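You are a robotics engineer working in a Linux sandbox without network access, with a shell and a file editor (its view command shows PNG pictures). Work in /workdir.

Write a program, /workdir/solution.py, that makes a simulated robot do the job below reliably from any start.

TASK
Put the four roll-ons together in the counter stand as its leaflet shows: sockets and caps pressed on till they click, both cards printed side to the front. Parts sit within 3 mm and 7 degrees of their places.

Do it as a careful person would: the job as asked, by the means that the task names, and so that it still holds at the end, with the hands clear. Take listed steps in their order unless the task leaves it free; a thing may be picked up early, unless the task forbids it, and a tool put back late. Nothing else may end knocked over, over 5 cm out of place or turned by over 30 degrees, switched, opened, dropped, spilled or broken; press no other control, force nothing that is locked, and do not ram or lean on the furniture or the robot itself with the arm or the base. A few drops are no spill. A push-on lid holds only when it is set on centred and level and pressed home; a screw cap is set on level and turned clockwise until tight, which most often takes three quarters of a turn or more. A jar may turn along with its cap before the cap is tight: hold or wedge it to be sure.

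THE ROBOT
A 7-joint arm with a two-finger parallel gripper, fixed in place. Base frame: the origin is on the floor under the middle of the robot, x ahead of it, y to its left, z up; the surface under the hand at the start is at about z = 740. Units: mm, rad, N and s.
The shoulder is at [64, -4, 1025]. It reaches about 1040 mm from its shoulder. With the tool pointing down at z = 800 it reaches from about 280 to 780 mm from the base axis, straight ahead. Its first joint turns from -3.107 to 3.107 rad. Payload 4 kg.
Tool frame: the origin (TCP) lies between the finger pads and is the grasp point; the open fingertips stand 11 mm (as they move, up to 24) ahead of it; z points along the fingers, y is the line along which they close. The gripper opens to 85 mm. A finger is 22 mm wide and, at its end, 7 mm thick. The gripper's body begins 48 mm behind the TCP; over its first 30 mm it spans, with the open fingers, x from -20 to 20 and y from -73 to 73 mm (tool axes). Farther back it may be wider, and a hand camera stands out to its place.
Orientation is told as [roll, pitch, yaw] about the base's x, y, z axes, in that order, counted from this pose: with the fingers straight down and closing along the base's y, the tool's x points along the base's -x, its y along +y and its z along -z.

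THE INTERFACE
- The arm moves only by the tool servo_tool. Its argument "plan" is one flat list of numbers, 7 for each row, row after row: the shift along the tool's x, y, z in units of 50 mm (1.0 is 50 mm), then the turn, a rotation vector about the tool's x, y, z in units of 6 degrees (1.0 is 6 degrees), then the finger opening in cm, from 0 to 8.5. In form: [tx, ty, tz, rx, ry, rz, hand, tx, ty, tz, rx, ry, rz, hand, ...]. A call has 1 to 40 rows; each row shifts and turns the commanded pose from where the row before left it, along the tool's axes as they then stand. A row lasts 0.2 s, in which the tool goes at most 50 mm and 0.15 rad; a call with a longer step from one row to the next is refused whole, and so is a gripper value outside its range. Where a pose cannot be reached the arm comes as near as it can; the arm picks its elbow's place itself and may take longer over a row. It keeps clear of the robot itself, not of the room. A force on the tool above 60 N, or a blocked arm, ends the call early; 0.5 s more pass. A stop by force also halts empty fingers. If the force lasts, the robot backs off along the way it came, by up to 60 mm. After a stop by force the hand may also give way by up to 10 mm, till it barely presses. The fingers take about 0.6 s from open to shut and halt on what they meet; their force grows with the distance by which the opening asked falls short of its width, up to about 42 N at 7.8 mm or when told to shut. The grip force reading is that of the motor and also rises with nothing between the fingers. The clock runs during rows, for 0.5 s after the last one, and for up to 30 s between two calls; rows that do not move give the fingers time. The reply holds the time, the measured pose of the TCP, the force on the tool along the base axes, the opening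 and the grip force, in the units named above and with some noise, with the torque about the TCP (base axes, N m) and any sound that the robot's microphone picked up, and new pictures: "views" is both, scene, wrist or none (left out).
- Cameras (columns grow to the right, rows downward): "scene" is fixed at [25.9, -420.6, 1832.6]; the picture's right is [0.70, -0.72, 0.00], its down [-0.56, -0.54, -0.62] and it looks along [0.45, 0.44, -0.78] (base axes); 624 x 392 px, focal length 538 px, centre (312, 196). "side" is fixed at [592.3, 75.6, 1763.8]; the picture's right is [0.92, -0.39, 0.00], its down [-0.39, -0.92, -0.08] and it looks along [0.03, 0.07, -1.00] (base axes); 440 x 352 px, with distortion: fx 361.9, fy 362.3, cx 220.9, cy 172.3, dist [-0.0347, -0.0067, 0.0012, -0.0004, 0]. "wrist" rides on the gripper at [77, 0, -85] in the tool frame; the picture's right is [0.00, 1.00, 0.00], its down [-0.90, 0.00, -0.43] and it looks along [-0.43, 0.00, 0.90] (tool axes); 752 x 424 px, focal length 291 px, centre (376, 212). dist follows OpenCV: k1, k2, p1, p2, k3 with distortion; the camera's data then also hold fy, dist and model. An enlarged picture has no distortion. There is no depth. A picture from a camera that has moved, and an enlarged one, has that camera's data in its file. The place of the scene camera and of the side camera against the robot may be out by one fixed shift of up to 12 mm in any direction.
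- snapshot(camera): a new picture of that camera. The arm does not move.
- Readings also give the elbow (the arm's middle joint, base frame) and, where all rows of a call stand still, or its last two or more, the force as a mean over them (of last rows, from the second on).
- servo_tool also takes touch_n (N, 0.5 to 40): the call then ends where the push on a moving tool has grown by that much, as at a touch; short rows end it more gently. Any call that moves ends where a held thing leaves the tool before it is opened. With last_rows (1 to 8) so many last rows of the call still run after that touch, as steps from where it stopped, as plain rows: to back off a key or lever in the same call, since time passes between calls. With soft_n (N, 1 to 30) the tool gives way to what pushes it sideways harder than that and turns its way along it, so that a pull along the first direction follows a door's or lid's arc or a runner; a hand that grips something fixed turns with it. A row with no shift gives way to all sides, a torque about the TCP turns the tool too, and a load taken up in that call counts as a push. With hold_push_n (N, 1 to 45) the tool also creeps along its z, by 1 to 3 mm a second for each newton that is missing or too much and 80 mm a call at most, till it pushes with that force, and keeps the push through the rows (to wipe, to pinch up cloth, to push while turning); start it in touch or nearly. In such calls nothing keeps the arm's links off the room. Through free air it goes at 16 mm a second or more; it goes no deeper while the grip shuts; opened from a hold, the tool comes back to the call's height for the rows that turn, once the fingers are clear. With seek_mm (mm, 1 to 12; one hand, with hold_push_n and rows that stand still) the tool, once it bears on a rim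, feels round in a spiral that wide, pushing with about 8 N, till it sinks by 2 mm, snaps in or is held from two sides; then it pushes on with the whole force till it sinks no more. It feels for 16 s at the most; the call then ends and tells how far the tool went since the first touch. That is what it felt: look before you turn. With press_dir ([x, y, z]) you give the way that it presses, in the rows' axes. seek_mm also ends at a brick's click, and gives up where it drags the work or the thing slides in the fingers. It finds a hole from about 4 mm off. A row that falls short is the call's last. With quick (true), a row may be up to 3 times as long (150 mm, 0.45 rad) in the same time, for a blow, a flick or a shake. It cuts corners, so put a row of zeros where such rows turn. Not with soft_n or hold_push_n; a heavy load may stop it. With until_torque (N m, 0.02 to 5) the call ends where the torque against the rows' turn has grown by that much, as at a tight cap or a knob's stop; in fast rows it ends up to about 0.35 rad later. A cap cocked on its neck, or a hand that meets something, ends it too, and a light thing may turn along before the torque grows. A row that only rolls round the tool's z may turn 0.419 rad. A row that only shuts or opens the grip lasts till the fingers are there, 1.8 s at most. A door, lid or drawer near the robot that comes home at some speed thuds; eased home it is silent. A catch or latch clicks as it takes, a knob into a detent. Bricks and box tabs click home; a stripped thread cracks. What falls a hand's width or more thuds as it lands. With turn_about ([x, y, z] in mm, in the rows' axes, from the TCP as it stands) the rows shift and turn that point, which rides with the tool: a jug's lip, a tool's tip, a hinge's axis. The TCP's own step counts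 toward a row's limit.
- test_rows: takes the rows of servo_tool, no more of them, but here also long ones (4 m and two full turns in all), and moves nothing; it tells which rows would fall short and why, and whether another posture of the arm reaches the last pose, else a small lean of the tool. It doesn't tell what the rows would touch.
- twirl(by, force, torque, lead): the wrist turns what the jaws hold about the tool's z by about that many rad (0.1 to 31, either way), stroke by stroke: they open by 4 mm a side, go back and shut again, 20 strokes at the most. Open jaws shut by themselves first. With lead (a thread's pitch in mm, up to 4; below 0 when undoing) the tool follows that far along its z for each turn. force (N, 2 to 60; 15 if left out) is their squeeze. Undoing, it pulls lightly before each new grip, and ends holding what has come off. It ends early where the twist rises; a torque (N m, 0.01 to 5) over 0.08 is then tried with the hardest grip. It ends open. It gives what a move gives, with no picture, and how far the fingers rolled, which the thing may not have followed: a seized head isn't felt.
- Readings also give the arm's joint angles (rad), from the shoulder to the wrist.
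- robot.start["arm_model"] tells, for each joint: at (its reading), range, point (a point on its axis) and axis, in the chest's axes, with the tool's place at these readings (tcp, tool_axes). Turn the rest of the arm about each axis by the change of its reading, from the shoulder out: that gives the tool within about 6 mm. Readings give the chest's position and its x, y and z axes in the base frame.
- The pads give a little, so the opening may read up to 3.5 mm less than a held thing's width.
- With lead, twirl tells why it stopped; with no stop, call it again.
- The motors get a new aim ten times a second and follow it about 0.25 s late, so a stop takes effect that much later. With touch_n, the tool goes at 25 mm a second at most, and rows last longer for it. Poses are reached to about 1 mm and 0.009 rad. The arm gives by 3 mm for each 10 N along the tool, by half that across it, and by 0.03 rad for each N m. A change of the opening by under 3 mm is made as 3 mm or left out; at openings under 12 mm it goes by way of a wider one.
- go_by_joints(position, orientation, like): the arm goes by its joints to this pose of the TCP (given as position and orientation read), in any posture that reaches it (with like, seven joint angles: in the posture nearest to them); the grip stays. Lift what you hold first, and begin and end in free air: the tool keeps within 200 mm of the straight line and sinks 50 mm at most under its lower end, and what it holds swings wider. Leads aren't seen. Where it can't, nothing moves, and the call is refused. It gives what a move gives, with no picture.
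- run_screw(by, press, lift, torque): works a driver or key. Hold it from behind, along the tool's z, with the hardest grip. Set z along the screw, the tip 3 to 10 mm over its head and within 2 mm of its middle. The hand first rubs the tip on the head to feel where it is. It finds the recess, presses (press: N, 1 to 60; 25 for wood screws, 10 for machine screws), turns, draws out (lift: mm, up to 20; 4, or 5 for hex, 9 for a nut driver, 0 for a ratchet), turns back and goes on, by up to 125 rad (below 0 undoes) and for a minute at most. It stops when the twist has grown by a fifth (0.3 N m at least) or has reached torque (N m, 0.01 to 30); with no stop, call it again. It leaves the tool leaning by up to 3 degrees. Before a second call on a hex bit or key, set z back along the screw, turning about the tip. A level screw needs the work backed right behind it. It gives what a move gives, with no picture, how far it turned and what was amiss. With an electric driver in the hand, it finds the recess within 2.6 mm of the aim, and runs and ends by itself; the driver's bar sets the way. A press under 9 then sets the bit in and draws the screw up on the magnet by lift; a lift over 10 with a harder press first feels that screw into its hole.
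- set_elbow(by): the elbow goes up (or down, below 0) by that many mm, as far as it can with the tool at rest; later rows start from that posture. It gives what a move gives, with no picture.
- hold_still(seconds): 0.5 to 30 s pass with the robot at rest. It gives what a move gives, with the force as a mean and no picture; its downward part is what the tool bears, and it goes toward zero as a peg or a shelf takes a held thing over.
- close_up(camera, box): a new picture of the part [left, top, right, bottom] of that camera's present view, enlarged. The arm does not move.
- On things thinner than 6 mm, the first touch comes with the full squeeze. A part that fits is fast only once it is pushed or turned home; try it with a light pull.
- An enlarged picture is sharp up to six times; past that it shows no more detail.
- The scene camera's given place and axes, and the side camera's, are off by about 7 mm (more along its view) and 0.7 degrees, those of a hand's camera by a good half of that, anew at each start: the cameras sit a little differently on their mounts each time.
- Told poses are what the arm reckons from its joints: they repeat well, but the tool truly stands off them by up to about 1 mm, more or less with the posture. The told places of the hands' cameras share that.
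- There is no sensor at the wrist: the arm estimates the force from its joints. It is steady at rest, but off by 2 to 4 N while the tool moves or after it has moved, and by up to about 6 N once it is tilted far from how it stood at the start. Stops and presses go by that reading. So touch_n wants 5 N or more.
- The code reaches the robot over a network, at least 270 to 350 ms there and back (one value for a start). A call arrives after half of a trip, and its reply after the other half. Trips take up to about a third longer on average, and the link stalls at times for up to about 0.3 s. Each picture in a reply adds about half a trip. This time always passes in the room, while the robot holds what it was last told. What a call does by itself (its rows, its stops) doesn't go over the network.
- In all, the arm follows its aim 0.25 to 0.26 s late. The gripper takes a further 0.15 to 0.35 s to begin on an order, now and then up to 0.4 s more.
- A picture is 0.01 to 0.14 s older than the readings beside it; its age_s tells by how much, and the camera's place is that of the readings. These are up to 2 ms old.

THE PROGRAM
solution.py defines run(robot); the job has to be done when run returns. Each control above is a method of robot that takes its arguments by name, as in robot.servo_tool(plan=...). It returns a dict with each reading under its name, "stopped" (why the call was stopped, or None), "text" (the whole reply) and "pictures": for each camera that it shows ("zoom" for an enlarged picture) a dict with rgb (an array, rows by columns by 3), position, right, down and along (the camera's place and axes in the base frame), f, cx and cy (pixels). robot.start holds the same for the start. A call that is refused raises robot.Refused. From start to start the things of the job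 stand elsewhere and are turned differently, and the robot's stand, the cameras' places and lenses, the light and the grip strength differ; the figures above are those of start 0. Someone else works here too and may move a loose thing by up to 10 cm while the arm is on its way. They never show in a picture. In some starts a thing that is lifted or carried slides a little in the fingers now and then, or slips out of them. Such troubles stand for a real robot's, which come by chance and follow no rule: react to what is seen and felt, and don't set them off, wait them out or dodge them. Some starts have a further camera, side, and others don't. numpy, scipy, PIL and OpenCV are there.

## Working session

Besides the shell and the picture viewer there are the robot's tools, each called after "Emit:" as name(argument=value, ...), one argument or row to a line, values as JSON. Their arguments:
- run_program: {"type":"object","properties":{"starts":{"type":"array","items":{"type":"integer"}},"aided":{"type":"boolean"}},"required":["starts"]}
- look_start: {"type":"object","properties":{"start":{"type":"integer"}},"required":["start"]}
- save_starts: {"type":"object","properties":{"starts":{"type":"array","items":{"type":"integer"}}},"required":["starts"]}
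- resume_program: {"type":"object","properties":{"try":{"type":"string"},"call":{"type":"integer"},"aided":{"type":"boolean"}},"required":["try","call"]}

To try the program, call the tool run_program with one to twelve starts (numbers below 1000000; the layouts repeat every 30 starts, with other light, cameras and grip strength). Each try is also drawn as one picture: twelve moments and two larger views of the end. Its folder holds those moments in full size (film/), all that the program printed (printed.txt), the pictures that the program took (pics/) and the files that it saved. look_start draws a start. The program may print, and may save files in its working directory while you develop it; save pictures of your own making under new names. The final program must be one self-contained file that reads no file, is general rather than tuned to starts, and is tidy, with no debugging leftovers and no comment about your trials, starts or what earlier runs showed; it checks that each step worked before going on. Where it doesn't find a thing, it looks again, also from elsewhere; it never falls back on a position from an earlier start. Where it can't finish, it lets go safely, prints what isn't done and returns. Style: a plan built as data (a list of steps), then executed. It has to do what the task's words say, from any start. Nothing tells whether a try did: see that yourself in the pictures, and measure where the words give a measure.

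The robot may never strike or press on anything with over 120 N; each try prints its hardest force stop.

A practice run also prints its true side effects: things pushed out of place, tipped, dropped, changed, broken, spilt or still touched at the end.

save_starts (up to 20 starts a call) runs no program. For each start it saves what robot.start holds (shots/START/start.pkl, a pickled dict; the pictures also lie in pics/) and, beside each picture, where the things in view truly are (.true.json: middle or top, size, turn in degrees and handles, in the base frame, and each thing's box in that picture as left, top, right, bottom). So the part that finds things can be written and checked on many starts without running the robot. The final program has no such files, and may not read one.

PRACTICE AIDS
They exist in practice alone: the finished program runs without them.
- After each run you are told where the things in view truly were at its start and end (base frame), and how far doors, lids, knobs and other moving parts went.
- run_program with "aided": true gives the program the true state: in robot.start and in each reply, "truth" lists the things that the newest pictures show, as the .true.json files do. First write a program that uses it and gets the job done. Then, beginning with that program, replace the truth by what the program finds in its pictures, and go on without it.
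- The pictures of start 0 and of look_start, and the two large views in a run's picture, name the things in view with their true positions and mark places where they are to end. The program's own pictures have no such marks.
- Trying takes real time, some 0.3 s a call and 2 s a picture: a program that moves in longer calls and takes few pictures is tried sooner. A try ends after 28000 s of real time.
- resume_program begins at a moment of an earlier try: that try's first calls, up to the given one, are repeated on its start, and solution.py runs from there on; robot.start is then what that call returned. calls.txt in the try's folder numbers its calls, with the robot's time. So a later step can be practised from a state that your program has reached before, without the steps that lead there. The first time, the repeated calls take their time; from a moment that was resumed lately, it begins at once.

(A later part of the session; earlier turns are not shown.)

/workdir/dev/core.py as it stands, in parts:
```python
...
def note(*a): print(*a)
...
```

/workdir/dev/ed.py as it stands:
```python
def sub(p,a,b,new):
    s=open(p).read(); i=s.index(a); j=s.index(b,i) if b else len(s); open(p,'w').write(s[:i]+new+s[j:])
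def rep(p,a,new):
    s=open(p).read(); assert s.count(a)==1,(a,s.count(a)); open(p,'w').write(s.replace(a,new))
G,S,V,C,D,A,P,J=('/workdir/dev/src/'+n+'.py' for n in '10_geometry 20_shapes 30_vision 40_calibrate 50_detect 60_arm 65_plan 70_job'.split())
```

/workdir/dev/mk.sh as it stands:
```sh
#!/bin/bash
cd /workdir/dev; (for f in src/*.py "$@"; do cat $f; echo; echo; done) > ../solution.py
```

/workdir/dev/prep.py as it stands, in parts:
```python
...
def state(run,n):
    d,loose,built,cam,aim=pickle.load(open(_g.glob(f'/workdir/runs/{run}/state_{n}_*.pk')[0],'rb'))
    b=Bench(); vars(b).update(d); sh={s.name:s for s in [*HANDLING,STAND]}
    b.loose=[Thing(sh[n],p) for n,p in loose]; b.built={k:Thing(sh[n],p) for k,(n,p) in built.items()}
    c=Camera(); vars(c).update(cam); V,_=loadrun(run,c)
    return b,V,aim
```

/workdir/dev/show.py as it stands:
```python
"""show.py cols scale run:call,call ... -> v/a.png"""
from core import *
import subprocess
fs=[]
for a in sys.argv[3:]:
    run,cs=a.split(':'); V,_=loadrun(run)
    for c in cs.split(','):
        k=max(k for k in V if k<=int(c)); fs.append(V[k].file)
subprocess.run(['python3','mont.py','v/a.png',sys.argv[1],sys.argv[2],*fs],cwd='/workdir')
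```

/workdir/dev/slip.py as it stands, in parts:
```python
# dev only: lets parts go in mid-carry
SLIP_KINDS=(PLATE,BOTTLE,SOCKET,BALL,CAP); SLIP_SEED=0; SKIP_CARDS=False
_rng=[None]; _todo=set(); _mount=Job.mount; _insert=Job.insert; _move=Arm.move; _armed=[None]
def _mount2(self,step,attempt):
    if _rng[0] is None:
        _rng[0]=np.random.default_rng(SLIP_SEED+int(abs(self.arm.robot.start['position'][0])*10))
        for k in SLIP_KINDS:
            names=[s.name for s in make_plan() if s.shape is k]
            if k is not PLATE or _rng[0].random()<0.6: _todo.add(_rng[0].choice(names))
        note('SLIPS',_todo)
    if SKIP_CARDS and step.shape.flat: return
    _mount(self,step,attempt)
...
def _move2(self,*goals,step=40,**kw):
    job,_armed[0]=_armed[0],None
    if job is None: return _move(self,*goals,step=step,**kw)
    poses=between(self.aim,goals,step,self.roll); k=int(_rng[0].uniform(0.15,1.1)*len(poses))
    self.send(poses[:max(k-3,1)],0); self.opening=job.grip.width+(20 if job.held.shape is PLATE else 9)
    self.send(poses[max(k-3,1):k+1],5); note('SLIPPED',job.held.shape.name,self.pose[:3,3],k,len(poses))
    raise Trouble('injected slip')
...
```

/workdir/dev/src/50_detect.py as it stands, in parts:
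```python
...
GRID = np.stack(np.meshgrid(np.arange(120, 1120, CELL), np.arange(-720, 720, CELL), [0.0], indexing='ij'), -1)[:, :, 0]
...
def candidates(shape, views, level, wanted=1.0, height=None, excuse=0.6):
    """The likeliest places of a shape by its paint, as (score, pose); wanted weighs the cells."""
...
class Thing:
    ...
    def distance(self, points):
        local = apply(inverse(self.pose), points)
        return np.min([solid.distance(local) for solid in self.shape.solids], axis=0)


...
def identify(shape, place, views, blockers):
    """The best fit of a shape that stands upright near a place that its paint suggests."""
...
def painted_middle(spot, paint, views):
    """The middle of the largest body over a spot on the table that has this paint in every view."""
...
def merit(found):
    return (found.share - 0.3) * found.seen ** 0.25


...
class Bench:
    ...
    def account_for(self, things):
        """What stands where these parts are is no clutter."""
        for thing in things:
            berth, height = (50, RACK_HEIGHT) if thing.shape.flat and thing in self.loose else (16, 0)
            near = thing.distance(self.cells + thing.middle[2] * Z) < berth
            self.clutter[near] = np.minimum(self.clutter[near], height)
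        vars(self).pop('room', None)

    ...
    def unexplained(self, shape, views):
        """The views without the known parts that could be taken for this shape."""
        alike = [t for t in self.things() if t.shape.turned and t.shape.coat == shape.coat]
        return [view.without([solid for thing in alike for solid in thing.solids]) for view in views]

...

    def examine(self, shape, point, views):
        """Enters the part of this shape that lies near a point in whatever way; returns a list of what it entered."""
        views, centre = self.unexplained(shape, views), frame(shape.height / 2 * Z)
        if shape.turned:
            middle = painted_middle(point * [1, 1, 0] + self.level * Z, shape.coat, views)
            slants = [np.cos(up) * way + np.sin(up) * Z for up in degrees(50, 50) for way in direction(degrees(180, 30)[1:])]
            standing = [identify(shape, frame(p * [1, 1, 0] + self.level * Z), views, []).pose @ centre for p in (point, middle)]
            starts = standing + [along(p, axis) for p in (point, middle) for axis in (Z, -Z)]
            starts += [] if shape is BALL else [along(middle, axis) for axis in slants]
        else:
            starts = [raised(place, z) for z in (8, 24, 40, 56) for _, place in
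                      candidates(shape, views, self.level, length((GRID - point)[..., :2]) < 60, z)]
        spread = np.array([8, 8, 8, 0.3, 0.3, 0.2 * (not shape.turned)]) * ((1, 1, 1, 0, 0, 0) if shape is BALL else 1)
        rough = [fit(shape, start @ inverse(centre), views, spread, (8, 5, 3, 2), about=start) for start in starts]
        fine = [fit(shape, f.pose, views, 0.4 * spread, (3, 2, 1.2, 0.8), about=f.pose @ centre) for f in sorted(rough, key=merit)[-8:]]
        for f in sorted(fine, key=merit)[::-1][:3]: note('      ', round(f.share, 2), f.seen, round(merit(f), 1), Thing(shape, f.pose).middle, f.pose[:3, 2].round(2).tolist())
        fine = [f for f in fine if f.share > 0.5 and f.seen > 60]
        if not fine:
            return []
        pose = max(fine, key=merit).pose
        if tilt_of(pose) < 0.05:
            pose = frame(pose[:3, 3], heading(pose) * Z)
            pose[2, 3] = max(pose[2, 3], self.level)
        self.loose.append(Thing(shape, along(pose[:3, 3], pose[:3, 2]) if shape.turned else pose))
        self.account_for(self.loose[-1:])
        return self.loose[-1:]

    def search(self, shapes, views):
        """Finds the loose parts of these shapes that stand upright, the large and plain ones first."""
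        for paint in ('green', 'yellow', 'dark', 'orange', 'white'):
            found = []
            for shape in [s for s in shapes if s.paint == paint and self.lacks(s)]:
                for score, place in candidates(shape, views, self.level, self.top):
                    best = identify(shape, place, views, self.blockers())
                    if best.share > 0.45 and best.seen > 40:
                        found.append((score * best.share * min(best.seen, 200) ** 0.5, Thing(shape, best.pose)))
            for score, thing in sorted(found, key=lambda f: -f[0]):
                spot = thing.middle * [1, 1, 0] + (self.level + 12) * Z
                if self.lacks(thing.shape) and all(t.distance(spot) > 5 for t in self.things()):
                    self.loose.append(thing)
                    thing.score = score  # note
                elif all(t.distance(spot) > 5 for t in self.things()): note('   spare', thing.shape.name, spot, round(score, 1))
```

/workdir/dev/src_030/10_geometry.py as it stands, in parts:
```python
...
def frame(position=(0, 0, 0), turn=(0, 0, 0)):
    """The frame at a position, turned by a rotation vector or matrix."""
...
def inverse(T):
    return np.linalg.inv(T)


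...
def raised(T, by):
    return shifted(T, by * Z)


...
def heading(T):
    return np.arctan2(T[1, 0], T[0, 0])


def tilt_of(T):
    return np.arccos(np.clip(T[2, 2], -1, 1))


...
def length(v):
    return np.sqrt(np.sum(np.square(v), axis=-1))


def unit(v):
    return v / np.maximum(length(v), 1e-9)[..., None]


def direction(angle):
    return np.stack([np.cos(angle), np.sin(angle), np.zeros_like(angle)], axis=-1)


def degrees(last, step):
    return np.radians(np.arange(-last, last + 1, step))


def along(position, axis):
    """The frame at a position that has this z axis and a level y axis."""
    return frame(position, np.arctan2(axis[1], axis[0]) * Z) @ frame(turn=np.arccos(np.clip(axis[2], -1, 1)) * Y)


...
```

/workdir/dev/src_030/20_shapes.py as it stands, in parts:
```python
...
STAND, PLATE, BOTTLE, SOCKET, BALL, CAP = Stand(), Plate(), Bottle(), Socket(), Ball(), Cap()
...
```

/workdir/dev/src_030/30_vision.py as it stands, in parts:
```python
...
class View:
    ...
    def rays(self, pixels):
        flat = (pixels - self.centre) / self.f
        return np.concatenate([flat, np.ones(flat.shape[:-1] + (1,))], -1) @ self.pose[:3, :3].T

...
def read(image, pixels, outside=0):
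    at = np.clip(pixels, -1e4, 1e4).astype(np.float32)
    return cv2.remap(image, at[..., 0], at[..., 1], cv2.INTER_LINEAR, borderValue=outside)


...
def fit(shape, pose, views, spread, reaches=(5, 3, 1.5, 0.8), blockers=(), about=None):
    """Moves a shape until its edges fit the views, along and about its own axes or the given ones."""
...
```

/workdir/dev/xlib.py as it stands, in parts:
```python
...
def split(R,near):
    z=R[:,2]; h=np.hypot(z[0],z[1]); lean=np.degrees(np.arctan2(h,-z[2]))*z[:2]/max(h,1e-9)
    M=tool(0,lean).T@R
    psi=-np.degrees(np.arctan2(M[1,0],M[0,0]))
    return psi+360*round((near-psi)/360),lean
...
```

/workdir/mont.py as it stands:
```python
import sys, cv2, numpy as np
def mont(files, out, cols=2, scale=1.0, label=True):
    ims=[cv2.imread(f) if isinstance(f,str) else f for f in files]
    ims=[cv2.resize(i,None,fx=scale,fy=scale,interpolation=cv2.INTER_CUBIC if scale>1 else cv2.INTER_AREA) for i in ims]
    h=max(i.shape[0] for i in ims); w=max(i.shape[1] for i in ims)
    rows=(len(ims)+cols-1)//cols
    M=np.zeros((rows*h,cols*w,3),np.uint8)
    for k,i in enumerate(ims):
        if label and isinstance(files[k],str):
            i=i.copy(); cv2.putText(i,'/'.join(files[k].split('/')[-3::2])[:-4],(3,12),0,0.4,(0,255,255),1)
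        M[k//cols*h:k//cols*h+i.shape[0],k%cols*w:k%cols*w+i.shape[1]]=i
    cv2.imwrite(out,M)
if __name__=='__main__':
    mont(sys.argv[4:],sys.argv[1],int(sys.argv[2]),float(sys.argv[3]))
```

View /workdir/runs/034_start92/film.png

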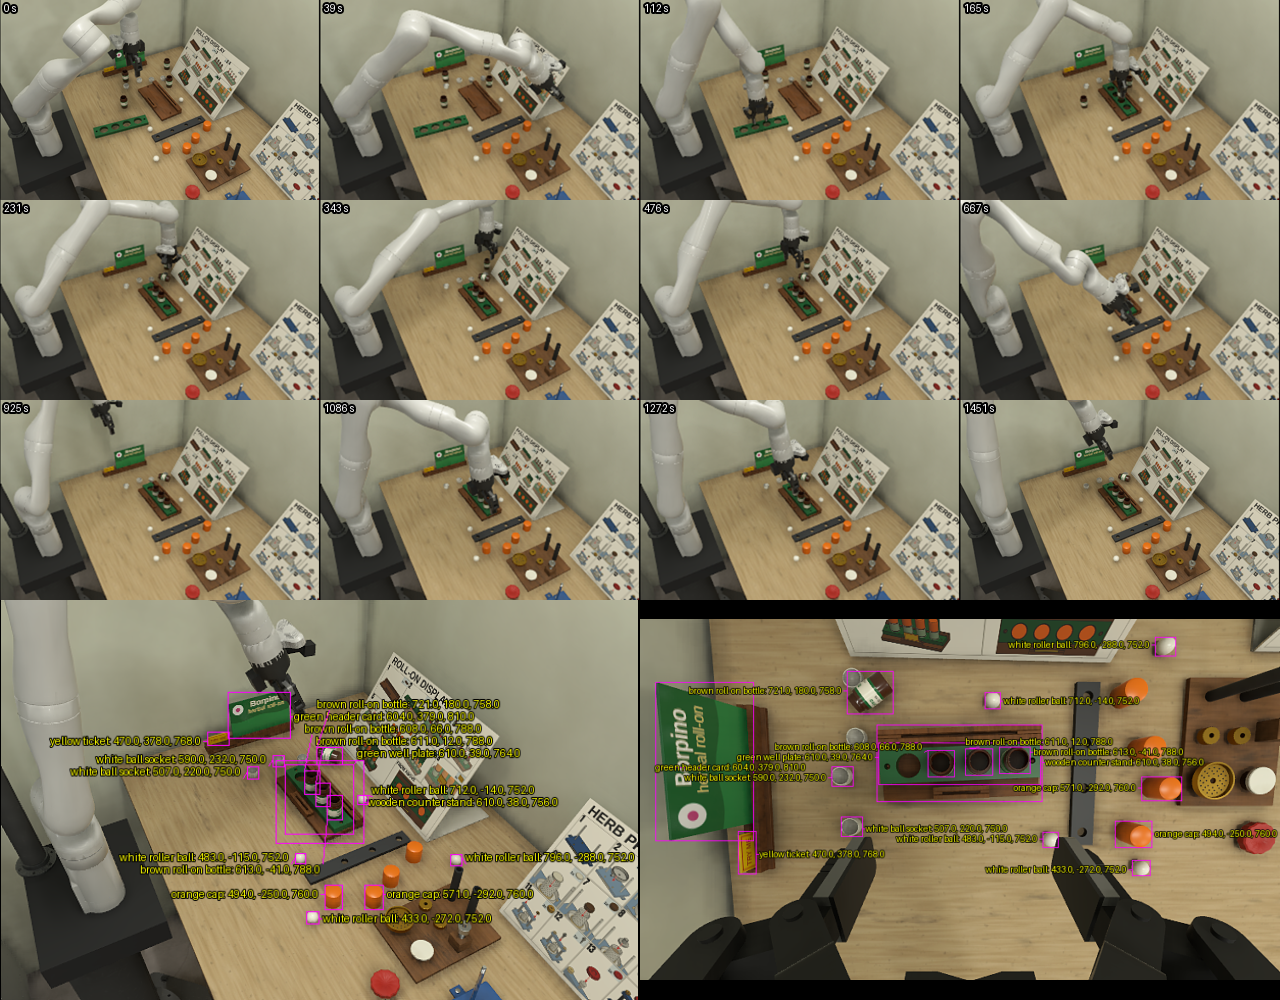

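```bash
cd /workdir/dev; sed -n 1,112p src/20_shapes.py; sed -n 1,102p src/30_vision.py; python3 show.py 3 0.55 034_start92:128,130,133,136,138,141
```

```text
# ---------------------------------------------------------------- the parts

class Shape:
    """A part's form in its own frame: the origin under its middle, z up.

    It is searched for by its paint, which fills its outline (half length, half width) at a level;
    its coat is the paint round its middle.
    """
    solids = screens = ()
    turned = flat = False
    coat = 'white'

    @cached_property
    def surface(self):
        return np.vstack([solid.surface(10) for solid in self.solids])


class Stand(Shape):
    """x runs along the row of wells and y to the back."""
    name, paint, level, outline, count = 'stand', 'wood', 16, (128, 56), 1
    deck, height = 16.0, 32.0
    screens = (Box((-127.2, 127.2), (-55.5, 55.5), (3, deck)), Box((-128, 128), (34, 56), (deck, 32)),
               Box((-45, 45), (-56, -36), (deck, 26)))
    pegs = tuple(Round([(4, 16), (4, 25), (2, 28)], (x, 0, 0)) for x in (-114, 114))
    solids = screens + pegs

    def edges(self, eye):
        found = [self.screens[0].edges(eye, RED)] + [p.edges(eye, PLAIN, (False, False)) for p in self.pegs]
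        for block, half in zip(self.screens[1:], (90.5, 30.75)):
            top, y = block.high[2], (block.low[1] + block.high[1]) / 2
            edges = block.edges(eye, PLAIN, True)
            found.append(edges[edges[:, 2] > top - 0.01])
            found += [segment((s * half, y - 1.5, top - 1.2), (s * half, y + 1.5, top - 1.2), s * X, -BRIGHT, 0.5)
                      for s in (-1, 1)]
        return np.vstack(found)


class Deck(Stand):
    """The stand's bare outline against the table, which no other edge can be taken for."""

    def edges(self, eye):
        return np.vstack([block.edges(eye, RED) for block in self.screens])


class Plate(Shape):
    name, paint, level, outline, count = 'plate', 'green', 10, (126, 27), 1
    wells, height, coat = (-81, -27, 27, 81), 16.0, paint
    solids = screens = (Box((-125.6, 125.6), (-26.7, 26.7), (2, height)),)

    def edges(self, eye):
        holes = [(x, 19.15) for x in self.wells] + [(-114, 4.3), (114, 4.3)]
        return np.vstack([self.solids[0].edges(eye, GREEN)] + [ring((x, 0, self.height), r, -GREEN) for x, r in holes])


class Bottle(Shape):
    name, paint, level, outline, count = 'bottle', 'dark', 56, (15, 15), 4
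    turned, height, radius = True, 64.0, 18.6
    foot, label = Round([(17.4, 0), (radius, 2), (radius, 18.8)]), Round([(radius, 18.8), (radius, 46.8)])
    shoulder = Round([(radius, 46.8), (radius, 50), (15, 53)])
    collar, neck = Round([(15, 53), (15, 57)]), Round([(15, 57), (15, 63.6)])
    solids = (Round([(radius, 0), (radius, 51)]), Round([(15, 51), (15, height)]))

    def edges(self, eye):
        found = [near_side(ring(z * Z, self.radius, hue, way * Z, 1.5), eye)
                 for z, hue, way in ((18.8, GREEN, -1), (22.8, BRIGHT, -1), (42.8, BRIGHT, 1), (46.8, GREEN, 1))]
        shoulder, neck = self.shoulder.edges(eye, -BRIGHT, (False, False), 1.5), self.neck.edges(eye, -BRIGHT, (False, True), 1.5)
        found += [self.label.edges(eye, PLAIN, (False, False)), shoulder[~self.solids[1].hides(shoulder[:, :3], eye, 0.3)],
                  neck[~self.solids[0].hides(neck[:, :3], 2 * neck[:, :3] - eye, -0.7)]]
        if eye[2] > self.height:
            found.append(ring(63.9 * Z, 13.5, -BRIGHT))
        if eye[2] < self.height + 0.7 * length(eye[:2]):
            found += [self.foot.edges(eye, PLAIN, (True, False)), self.collar.edges(eye, PLAIN, (False, False), 1)]
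        return np.vstack(found)


class Socket(Shape):
    name, paint, level, outline, count = 'socket', 'white', 13, (14, 14), 4
    turned, height, radius = True, 20.0, 15.35
    cup = Round([(13.6, 5.6), (radius, 8), (radius, 18.2), (14.42, height)])
    solids = (cup, Round([(13, 0), (13, 6)]))

    def edges(self, eye):
        rim = ring(self.height * Z, 14.42, BRIGHT, step=1.5)
        if eye[2] > self.height:
            return np.vstack([self.cup.edges(eye, WHITE, (False, False), 1.5), rim, ring(self.height * Z, 13.32, -BRIGHT, step=1.5)])
        return np.vstack([self.cup.edges(eye, PLAIN, (False, True), 1.5), ring(0 * Z, 12.2, step=1.5),
                          near_side(ring(8 * Z, self.radius, step=1.5), eye)])


class Ball(Shape):
    name, paint, level, outline, count = 'ball', 'white', 14, (12, 12), 4
    turned, height, radius = True, 25.0, 12.5
    solids = (Round([(radius, 0), (radius, height)]),)

    def edges(self, eye):
        middle = self.radius * Z
        away, w = length(eye - middle), unit(eye - middle)
        u = unit(np.cross(w, X + 0.1 * Y))
        outline = ring(self.radius ** 2 / away * Z, self.radius * np.sqrt(1 - (self.radius / away) ** 2), WHITE, step=1.0)
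        return carried(outline, frame(middle, np.array([u, np.cross(w, u), w]).T))


class Cap(Shape):
    name, paint, level, outline, count = 'cap', 'orange', 20, (18, 18), 4
    turned, height, radius, coat = True, 39.5, 18.2, paint
    solids = (Round([(radius, 0.6), (radius, 35.3), (17.33, height)]),)

    def edges(self, eye):
        top, mouth = near_side(ring(self.height * Z, 17.33, step=1.5), eye), ring(0.6 * Z, 16.3, -BRIGHT, step=1.5)
        return np.vstack([self.solids[0].edges(eye, RED, step=1.5), top if eye[2] > 0 else mouth])


# ---------------------------------------------------------------- pictures

CAMERA_IN_TOOL = frame((76.9, 0, -84.1), np.array([[0, 1, 0], [-0.9027, 0, -0.4303], [-0.4303, 0, 0.9027]]).T)


class Camera:
    """What is learnt about a camera: how it truly sits, and how the table looks to it."""

    def __init__(self):
        self.mount = np.eye(4)
        self.table_colour = np.array([180.0, 150.0, 105.0])


def table_colour(rgb):
    """The commonest light tan in a picture."""
    pixels = rgb[::3, ::3].reshape(-1, 3).astype(float)
    pixels = pixels[pixels.min(1) > 40]
    tints = np.log(pixels[:, [0, 2]] / pixels[:, 1:2])
    tint = np.array([0.19, -0.35])
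    for width in (0.2, 0.12, 0.08, 0.05, 0.05):
        near = length((tints - tint) * [1.5, 1]) < width
        tint = np.median(tints[near], axis=0) if near.any() else tint
    return np.median(pixels[near], axis=0)


def sort_colours(colours):
    """A mask for each paint that occurs on the table."""
    light = colours.mean(2) + 0.02
    red = (colours[..., 0] - colours[..., 1]) / light
    blue = (colours[..., 2] - colours[..., :2].mean(2)) / light
    table = (np.abs(red) < 0.1) & (np.abs(blue) < 0.14) & (light > 0.3)
    light = light / (np.median(light[table]) if table.mean() > 0.05 else 1)
    warm = (red > 0.17) & (red > -0.4 * blue)
    orange = warm & (light > 0.35) & (light + red - blue > 1.45)
    return {'table': table,
            'white': (blue > 0.17) & (np.abs(red + 0.1) < 0.1) & (light > 0.6),
            'orange': orange,
            'wood': warm & (light > 0.15) & ~orange,
            'green': (red < -0.3) & (blue < 0.5) & (light > 0.15),
            'yellow': (blue < -0.5) & (red > -0.15) & ~warm & (light > 0.35),
            'dark': (light < 0.36) & (red > -0.25)}


class View:
    """One picture, with colours scaled so that the table is grey."""

    def __init__(self, picture, camera, opening=None):
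        axes = np.array([picture['right'], picture['down'], picture['along']]).T
        self.told = frame(picture['position'], Rotation.from_matrix(axes).as_matrix())
        self.camera, self.rgb, self.f = camera, picture['rgb'], picture['f']
        self.centre = np.array([picture['cx'], picture['cy']]) - 0.5
        self.size = np.array(self.rgb.shape[1::-1])
        self.tool = self.told @ inverse(CAMERA_IN_TOOL)
        self.hand = [] if opening is None else [(s, self.tool @ T) for s, T in finger_solids(opening)]

    @property
    def pose(self):
        return self.told @ self.camera.mount

    @cached_property
    def colours(self):
        return cv2.GaussianBlur((self.rgb / self.camera.table_colour).astype(np.float32), (0, 0), 0.6)

    @cached_property
    def free(self):
        """1 where the fingers do not block the view."""
        mask = np.ones(self.rgb.shape[:2], np.float32)
        for solid, pose in self.hand:
            corners = self.project(apply(pose, solid.surface(100)))
            cv2.fillConvexPoly(mask, cv2.convexHull(np.clip(corners, -1e4, 1e4).astype(np.int32)), 0)
        return cv2.erode(mask, np.ones((9, 9)))

    @cached_property
    def paints(self):
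        return {name: mask * self.free for name, mask in sort_colours(self.colours).items()}

    def without(self, solids):
        """The same picture with these (solid, pose) pairs blanked out like the fingers."""
        other = copy.copy(self)
        other.hand = self.hand + solids
        for derived in ('free', 'paints'):
            vars(other).pop(derived, None)
        return other

    def pixels(self, local):
        return self.centre + self.f * local[..., :2] / np.maximum(local[..., 2:], 1e-3)

    def project(self, points):
        return self.pixels(apply(inverse(self.pose), points))

    def shows(self, pixels, border=0):
        return np.all((pixels >= border) & (pixels <= self.size - 1 - border), axis=-1)

    def rays(self, pixels):
        flat = (pixels - self.centre) / self.f
        return np.concatenate([flat, np.ones(flat.shape[:-1] + (1,))], -1) @ self.pose[:3, :3].T

    def on_level(self, pixels, z):
        rays, eye = self.rays(pixels), self.pose[:3, 3]
        return eye + rays * ((z - eye[2]) / np.minimum(rays[..., 2], -1e-3))[..., None]
```

View /workdir/v/a.png

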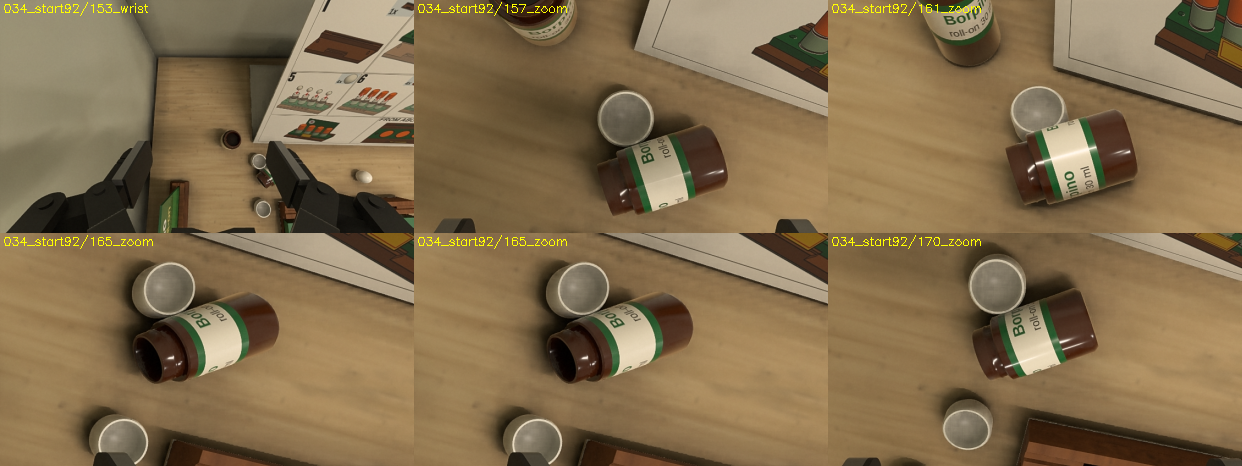

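```bash
cd /workdir/dev; cat > t41.py <<'E'
from prep import *
b,V,aim=state('034_start92',225)
for point,ks in (((744,212,753),(130,132,133)),((716,180,765),(136,139,141))):
    point=np.array(point,float); ks=[k for k in V if V[k].f>320 and ks[0]-3<=k<=ks[-1]][-3:]
    views=b.unexplained(BOTTLE,[V[k] for k in ks]); print(ks,painted_middle(point*[1,1,0]+b.level*Z,'white',views),painted_middle(point*[1,1,0]+b.level*Z,'green',views))
true=np.array([721,180,759.]); centre=frame(32*Z); t0=time.time(); n=0
for reaches,sp in (((8,5,3,2),8),((14,8,5,3,2),12)):
  for r in (0,8,16,24):
    row=[]
    for a in np.radians(np.arange(0,360,60 if r else 360)):
        best=0
        for way in direction(degrees(180,30)[1:]):
            st=along(true+r*direction(a),way); f=fit(BOTTLE,st@inverse(centre),views,np.array([sp,sp,8,.3,.3,0]),reaches,about=st); best=max(best,f.share); n+=1
        row.append(round(best,2))
    print(reaches,r,row)
print((time.time()-t0)/n)
E
python3 t41.py
```

```text
[129, 131, 133] [743.387 206.834 755.803] [721.957 188.33  761.201]
[136, 139, 141] [733.356 197.089 761.69 ] [720.225 182.516 759.942]
(8, 5, 3, 2) 0 [np.float64(0.95)]
(8, 5, 3, 2) 8 [np.float64(0.95), np.float64(0.95), np.float64(0.95), np.float64(0.95), np.float64(0.95), np.float64(0.93)]
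(8, 5, 3, 2) 16 [np.float64(0.3), np.float64(0.45), np.float64(0.34), np.float64(0.3), np.float64(0.28), np.float64(0.37)]
(8, 5, 3, 2) 24 [np.float64(0.28), np.float64(0.29), np.float64(0.31), np.float64(0.29), np.float64(0.22), np.float64(0.32)]
(14, 8, 5, 3, 2) 0 [np.float64(0.95)]
(14, 8, 5, 3, 2) 8 [np.float64(0.95), np.float64(0.95), np.float64(0.95), np.float64(0.95), np.float64(0.95), np.float64(0.95)]
(14, 8, 5, 3, 2) 16 [np.float64(0.61), np.float64(0.95), np.float64(0.95), np.float64(0.95), np.float64(0.95), np.float64(0.36)]
(14, 8, 5, 3, 2) 24 [np.float64(0.28), np.float64(0.31), np.float64(0.31), np.float64(0.29), np.float64(0.23), np.float64(0.32)]
0.07649882843619898
```

```bash
cd /workdir/dev; python3 - <<'E'
from ed import *
sub(D,'    def examine(self','    def search(self','''    def guesses(self, shape, point, views):
        """Lists of poses for the middle of a part near a point: the likely ones, then others on all sides."""
        if not shape.turned:
            yield [raised(place, z) for z in (8, 24, 40, 56) for _, place in
                   candidates(shape, views, self.level, length((GRID - point)[..., :2]) < 60, z)]
            return
        middle = painted_middle(point * [1, 1, 0] + self.level * Z, shape.coat, views)
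        level = [] if shape is BALL else direction(degrees(180, 30)[1:])
        standing = [identify(shape, frame(p * [1, 1, 0] + self.level * Z), views, []).pose for p in (point, middle)]
        yield ([raised(pose, shape.height / 2) for pose in standing] + [along(p, way) for p in (point, middle) for way in (Z, -Z)]
               + [along(middle, np.cos(up) * way + np.sin(up) * Z) for up in degrees(50, 50) for way in level])
        yield [along(middle + aside, way) for aside in shape.size / 2 * direction(degrees(180, 60)[1:]) for way in (Z, -Z, *level)]

    def examine(self, shape, point, views):
        """Enters the part of this shape that lies near a point in whatever way; returns a list of what it entered."""
        views, centre = self.unexplained(shape, views), frame(shape.height / 2 * Z)
        spread = np.array([10, 10, 8, 0.3, 0.3, 0.2 * (not shape.turned)]) * ((1, 1, 1, 0, 0, 0) if shape is BALL else 1)
        reaches = (14, 8, 5, 3, 2) if shape is BOTTLE else (8, 5, 3, 2)
        for starts in self.guesses(shape, point, views):
            rough = sorted((fit(shape, start @ inverse(centre), views, spread, reaches, about=start) for start in starts), key=merit)
            fine = [fit(shape, f.pose, views, 0.4 * spread, (3, 2, 1.2, 0.8), about=f.pose @ centre) for f in rough[-8:]]
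            for f in sorted(fine, key=merit)[::-1][:2]: note('      ', round(f.share, 2), f.seen, round(merit(f), 1), Thing(shape, f.pose).middle, f.pose[:3, 2].round(2).tolist())
            fine = [f for f in fine if f.share > 0.5 and f.seen > 60]
            if fine:
                pose = max(fine, key=merit).pose
                if tilt_of(pose) < 0.05:
                    pose = frame(pose[:3, 3], heading(pose) * Z)
                    pose[2, 3] = max(pose[2, 3], self.level)
                self.loose.append(Thing(shape, along(pose[:3, 3], pose[:3, 2]) if shape.turned else pose))
                self.account_for(self.loose[-1:])
                return self.loose[-1:]
        return []

''')
E
cat > t42.py <<'E'
"""re-runs every examine() of the given debug runs"""
from prep import *
import core,re
SH={'bottle':BOTTLE,'socket':SOCKET,'ball':BALL,'cap':CAP,'plate':PLATE}
for pat in sys.argv[1:]:
  for d in sorted(_g.glob(f'/workdir/runs/{pat}*')):
    run=d.split('/')[-1]; dumps=sorted(int(f.split('_')[-2]) for f in _g.glob(d+'/state_*')); cases={}; step=None
    for l in open(d+'/notes.txt'):
        w=l.split()
        if len(w)>2 and w[1]=='====': step=w[2]
        if re.match(r'\s*\d+ {8}\d\.\d',l) and int(w[0]) not in cases: cases[int(w[0])]=(step,l[12:].strip())
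    last=None; count=0
    for n,(step,old) in cases.items():
        k=max([k for k in dumps if k<=n],default=None)
        if k is None or step not in SH: continue
        if k!=last: b,V,_=state(run,k); last=k; loose=list(b.loose)
        count+=1
        if count>12: break
        vs=[V[j] for j in V if V[j].f>320 and j<=n][-3:]
        A=np.zeros((3,3)); r=np.zeros(3)
        for v in vs:
            u=unit(v.rays(v.size/2.)); P=np.eye(3)-np.outer(u,u); A+=P; r+=P@v.pose[:3,3]
        p=np.linalg.solve(A,r); out=[]; core.note=lambda *a:out.append(a); t0=time.time()
        b.loose=[t for t in loose if t.distance(p)>20]; got=b.examine(SH[step],p,vs)
        print(run,n,step,'OLD',old[:40],'NEW',[(float(a[1]),int(a[2])) for a in out[::2]],got[0].middle.round() if got else None,got[0].pose[:3,2].round(1) if got else '',round(time.time()-t0))
E
timeout 560 python3 t42.py 027 031 032 034 2>&1 | cut -c1-190
```

```text
Traceback (most recent call last):
  File "/workdir/dev/t42.py", line 6, in <module>
    for d in sorted(_g.glob(f'/workdir/runs/{pat}*')):
                    ^^
NameError: name '_g' is not defined
```

```bash
cd /workdir/dev; sed -i 's/shape.size \/ 2 \* direction/shape.radius * direction/' src/50_detect.py; sed -i 's/^import core,re/import core,re,glob as _g/' t42.py; timeout 570 python3 t42.py 027 031 032 034 2>&1 | cut -c1-190
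```

```text
027_start21 102 bottle OLD 0.91 579 3.0 [485.9 205.8 772.2] [-0.0,  NEW [(0.93, 642)] [486. 206. 772.] [0. 0. 1.] 4
027_start21 234 socket OLD 0.26 410 -0.2 [800.9 -23.  771.9] [-0.11 NEW [(0.25, 411), (0.27, 406)] None  7
027_start21 243 socket OLD 0.19 407 -0.5 [519.   -9.5 753.8] [0.04, NEW [(0.19, 407), (0.18, 414)] None  6
027_start21 251 socket OLD 0.39 387 0.4 [790.  300.1 757.8] [0.98,  NEW [(0.4, 386), (0.39, 400)] None  6
027_start21 258 socket OLD 0.19 408 -0.5 [595.2 -17.2 749.3] [-0.04 NEW [(0.18, 408), (0.22, 417)] None  6
027_start21 265 socket OLD 0.27 394 -0.1 [934.9 -30.4 813.1] [-0.84 NEW [(0.27, 395), (0.3, 394)] None  7
027_start21 384 socket OLD 0.72 517 2.0 [404.2 342.7 754.6] [-0.25, NEW [(0.72, 517)] [404. 343. 755.] [-0.2  0.5  0.8] 2
027_start21 391 socket OLD 0.23 414 -0.3 [420.3 309.3 787.5] [-0.15 NEW [(0.17, 432), (0.18, 406)] None  7
027_start21 400 socket OLD 0.2 395 -0.4 [232.1 538.  842.9] [-0.96, NEW [(0.15, 398), (0.19, 390)] None  7
027_start21 408 socket OLD 0.36 387 0.3 [790.3 299.5 757.5] [0.97,  NEW [(0.36, 387), (0.36, 387)] None  7
027_start21 415 socket OLD 0.19 395 -0.5 [207.4 420.6 814.4] [0.85, NEW [(0.21, 391), (0.22, 393)] None  7
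027_start21 463 socket OLD 0.79 545 2.4 [370.4 233.2 750.3] [0.0, 0 NEW [(0.79, 545)] [370. 233. 750.] [0. 0. 1.] 2
027_start23 93 plate OLD 0.9 1266 3.6 [563.8  62.5 774.2] [-0.03, NEW [(0.9, 1266)] [564.  63. 774.] [0. 0. 1.] 2
027_start23 203 bottle OLD 0.95 597 3.2 [821.7 420.1 772.8] [0.0, 0 NEW [(0.96, 660)] [822. 420. 773.] [0. 0. 1.] 4
027_start23 245 bottle OLD 0.78 611 2.4 [821.6 420.2 772.6] [-0.0,  NEW [(0.77, 677)] [822. 420. 773.] [0. 0. 1.] 4
027_start23 290 bottle OLD 0.95 625 3.3 [821.5 420.1 773. ] [0.0, 0 NEW [(0.95, 698)] [821. 420. 773.] [0. 0. 1.] 4
027_start23 332 bottle OLD 0.92 597 3.1 [821.7 420.1 772.5] [0.0, 0 NEW [(0.94, 660)] [822. 420. 772.] [0. 0. 1.] 4
027_start23 373 bottle OLD 0.94 599 3.2 [821.7 420.2 772.4] [0.0, 0 NEW [(0.96, 662)] [822. 420. 772.] [0. 0. 1.] 4
027_start24 94 plate OLD 0.9 1266 3.6 [506.9  73.5 756.9] [-0.17, NEW [(0.9, 1266)] [507.  74. 757.] [-0.2  0.   1. ] 2
027_start24 175 bottle OLD 0.92 526 3.0 [527.2 333.2 772.3] [0.0, - NEW [(0.95, 581)] [527. 333. 772.] [0. 0. 1.] 4
027_start24 251 bottle OLD 0.85 517 2.6 [779.9 400.2 772.3] [0.0, 0 NEW [(0.84, 597)] [780. 400. 772.] [0. 0. 1.] 4
027_start24 293 bottle OLD 0.93 515 3.0 [780.1 400.2 772.3] [0.0, 0 NEW [(0.95, 596)] [780. 400. 772.] [0. 0. 1.] 4
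027_start24 336 bottle OLD 0.92 515 2.9 [780.2 400.2 772.3] [0.0, 0 NEW [(0.95, 596)] [780. 400. 772.] [0. 0. 1.] 4
027_start24 378 bottle OLD 0.84 518 2.6 [779.9 400.  772.7] [0.01,  NEW [(0.85, 597)] [780. 400. 773.] [0. 0. 1.] 4
027_start24 420 bottle OLD 0.91 515 2.9 [780.  400.1 772.5] [0.0, 0 NEW [(0.95, 596)] [780. 400. 772.] [0. 0. 1.] 4
027_start7 95 plate OLD 0.86 1260 3.3 [570.2  51.5 771.9] [0.33, NEW [(0.86, 1260)] [570.  52. 772.] [ 0.3 -0.   0.9] 2
027_start7 176 bottle OLD 0.9 550 2.9 [401.6 213.  772.2] [0.0, -0 NEW [(0.93, 613)] [402. 213. 772.] [0. 0. 1.] 4
027_start7 281 socket OLD 0.17 409 -0.6 [ 606.4 -124.3  753. ] [0. NEW [(0.17, 409), (0.2, 427)] None  6
027_start7 289 socket OLD 0.18 426 -0.6 [ 539.9 -112.8  760.3] [0. NEW [(0.18, 427), (0.2, 429)] None  6
027_start7 296 socket OLD 0.22 413 -0.3 [ 793.1 -183.4  773.1] [0. NEW [(0.22, 410), (0.29, 397)] None  6
027_start7 303 socket OLD 0.11 441 -0.9 [ 694.3 -118.4  754. ] [0. NEW [(0.18, 403), (0.17, 416)] None  6
027_start7 310 socket OLD 0.18 476 -0.5 [ 576.3 -401.2  769.9] [-0 NEW [(0.19, 477), (0.19, 392)] None  6
027_start7 417 socket OLD 0.17 410 -0.6 [ 602.6 -124.2  753.1] [0. NEW [(0.17, 408), (0.19, 427)] None  6
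027_start7 425 socket OLD 0.18 425 -0.5 [ 541.5 -112.6  760.7] [-0 NEW [(0.18, 425), (0.19, 421)] None  6
027_start7 433 socket OLD 0.22 410 -0.3 [ 789.4 -187.7  776.3] [0. NEW [(0.22, 410), (0.29, 396)] None  6
027_start7 440 socket OLD 0.15 447 -0.7 [ 684.  -113.4  768. ] [-0 NEW [(0.2, 405), (0.15, 416)] None  6
027_start7 447 socket OLD 0.18 477 -0.5 [ 576.3 -401.4  770. ] [-0 NEW [(0.18, 478), (0.19, 397)] None  6
031_start45 191 socket OLD 0.91 547 3.0 [683.4 180.6 751.3] [0.01,  NEW [(0.91, 547)] [683. 181. 751.] [0. 0. 1.] 2
031_start47 237 socket OLD 0.91 545 3.0 [717.5 260.8 750. ] [-0.0,  NEW [(0.91, 545)] [718. 261. 750.] [0. 0. 1.] 2
031_start47 442 cap OLD 0.77 580 2.3 [404.   79.3 761.8] [-0.01, NEW [(0.78, 579)] [404.  79. 762.] [-0.  0. -1.] 2
031_start47 489 cap OLD 0.65 501 1.7 [347.3 102.1 758.7] [0.95,  NEW [(0.66, 501)] [347. 102. 759.] [ 1.  -0.3  0. ] 2
031_start47 512 cap OLD 0.95 438 3.0 [670.2 375.5 758.6] [-0.01, NEW [(0.95, 438)] [670. 376. 760.] [0. 0. 1.] 2
032_start60 139 bottle OLD 0.83 639 2.7 [619.9 394.5 772. ] [0.0, 0 NEW [(0.83, 641)] [620. 394. 772.] [0. 0. 1.] 4
032_start62 213 socket OLD 0.9 559 2.9 [532.9 277.4 749.7] [0.0, 0. NEW [(0.9, 559)] [533. 277. 750.] [0. 0. 1.] 2
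032_start65 85 plate OLD 0.85 1266 3.3 [447.4  25.4 746.9] [0.01, NEW [(0.85, 1266)] [447.  25. 748.] [0. 0. 1.] 2
032_start65 148 bottle OLD 0.18 782 -0.6 [541.3 127.7 751.3] [0.08, NEW [(0.19, 788), (0.21, 710)] None  11
032_start65 156 bottle OLD 0.21 681 -0.4 [542.7 141.5 760.6] [-0.14 NEW [(0.22, 757), (0.21, 763)] None  11
032_start65 163 bottle OLD 0.83 844 2.9 [456.1 169.1 757.4] [-0.98, NEW [(0.83, 844)] [456. 169. 757.] [-1.   0.2  0. ] 4
032_start65 237 bottle OLD 0.8 629 2.5 [500.3 -16.5 771.1] [-0.0, 0 NEW [(0.8, 629)] [500. -17. 772.] [0. 0. 1.] 4
032_start65 338 socket OLD 0.75 549 2.2 [542.4 119.9 749.6] [-0.01, NEW [(0.75, 549)] [542. 120. 750.] [0. 0. 1.] 2
032_start65 346 socket OLD 0.76 533 2.2 [538.2 150.7 748.9] [-0.0,  NEW [(0.75, 548)] [538. 151. 750.] [0. 0. 1.] 2
032_start66 91 plate OLD 0.82 1266 3.1 [597.1 182.7 774.2] [-0.02 NEW [(0.82, 1266)] [597. 183. 774.] [0. 0. 1.] 2
032_start67 168 bottle OLD 0.93 615 3.1 [360.1 110.1 771.9] [0.0, - NEW [(0.93, 620)] [360. 110. 772.] [0. 0. 1.] 4
034_start70 368 cap OLD 0.79 530 2.3 [ 622.6 -219.4  761.8] [-0. NEW [(0.78, 530)] [ 623. -219.  762.] [-0. -0. -1.] 2
034_start70 413 cap OLD 0.73 499 2.0 [367.2  -1.2 758.7] [-0.01, NEW [(0.73, 499)] [367.  -1. 759.] [-0. -1. -0.] 2
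034_start70 436 cap OLD 0.94 442 2.9 [ 499.1 -260.   758.4] [-0. NEW [(0.94, 442)] [ 499. -260.  760.] [0. 0. 1.] 2
034_start92 133 bottle OLD 0.24 683 -0.3 [736.6 203.5 760.7] [0.48, NEW [(0.24, 650), (0.36, 794)] None  11
034_start92 141 bottle OLD 0.22 791 -0.4 [715.9 185.1 766.4] [0.1,  NEW [(0.23, 709), (0.82, 835)] [721. 182. 759.] [-0.6  0.8  0. ] 11
034_start92 151 bottle OLD 0.16 762 -0.8 [ 793.2 -185.6  773. ] [-0 NEW [(0.18, 707), (0.15, 665)] None  11
034_start92 160 bottle OLD 0.14 653 -0.8 [788.8 140.7 770.3] [-0.26 NEW [(0.16, 750), (0.18, 758)] None  12
034_start92 168 bottle OLD 0.15 699 -0.8 [ 815.7 -189.1  788.1] [0. NEW [(0.17, 811), (0.17, 753)] None  12
034_start92 189 bottle OLD 0.2 690 -0.5 [613.6 -40.7 788.7] [0.03,  NEW [(0.24, 645), (0.18, 675)] None  11
034_start92 196 bottle OLD 0.2 482 -0.5 [604.7 120.8 758.2] [0.16,  NEW [(0.27, 634), (0.2, 536)] None  11
034_start92 268 bottle OLD 0.23 685 -0.4 [740.1 202.2 757.2] [0.43, NEW [(0.23, 689), (0.88, 759)] [721. 182. 758.] [-0.6  0.8 -0. ] 11
034_start92 276 bottle OLD 0.23 689 -0.3 [736.2 197.8 759.5] [0.36, NEW [(0.22, 804), (0.81, 836)] [721. 182. 759.] [-0.6  0.8  0. ] 11
034_start92 286 bottle OLD 0.18 762 -0.6 [ 797.3 -185.   766.8] [0. NEW [(0.17, 747), (0.16, 760)] None  11
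034_start92 293 bottle OLD 0.22 733 -0.4 [594.7 120.9 754.8] [0.66, NEW [(0.31, 477), (0.28, 589)] None  11
034_start92 298 bottle OLD 0.15 272 -0.6 [251.6 188.5 843.9] [-0.59 NEW [(0.57, 122)] [673.  89. 819.] [ 1.   0.  -0.1] 3
034_start97 134 bottle OLD 0.95 640 3.3 [700.4 109.5 772.5] [-0.0,  NEW [(0.95, 640)] [701. 109. 773.] [0. 0. 1.] 4
```

```bash
cd /workdir/dev; python3 - <<'E'
from ed import *
rep(D,"fine = [f for f in fine if f.share > 0.5 and f.seen > 60]\n            if fine:\n                pose = max(fine, key=merit).pose\n","best = max(fine, key=merit, default=None)\n            if best and merit(best) > 0.95:\n                pose = best.pose\n")
s=open('slip.py').read()
s=s.replace("SKIP_CARDS=False","SKIP_CARDS=True").replace("if k is not PLATE or _rng[0].random()<0.6: _todo.add(_rng[0].choice(names))","if k is not PLATE or _rng[0].random()<0.6: _todo.update(str(n) for n in _rng[0].choice(names,2))")
s=s.replace("k=int(_rng[0].uniform(0.15,1.1)*len(poses))","k=int(_rng[0].uniform(0.15,1.1)*len(poses)) if _rng[0].random()<0.35 else int(_rng[0].integers(2,10))")
open('slip.py','w').write(s)
E
./mk.sh dbg.py slip.py; python3 lint.py
```

```text
undefined []
unused ['_', 'os', 'truth']
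  local edges {'eye'}
self attrs unknown []
```

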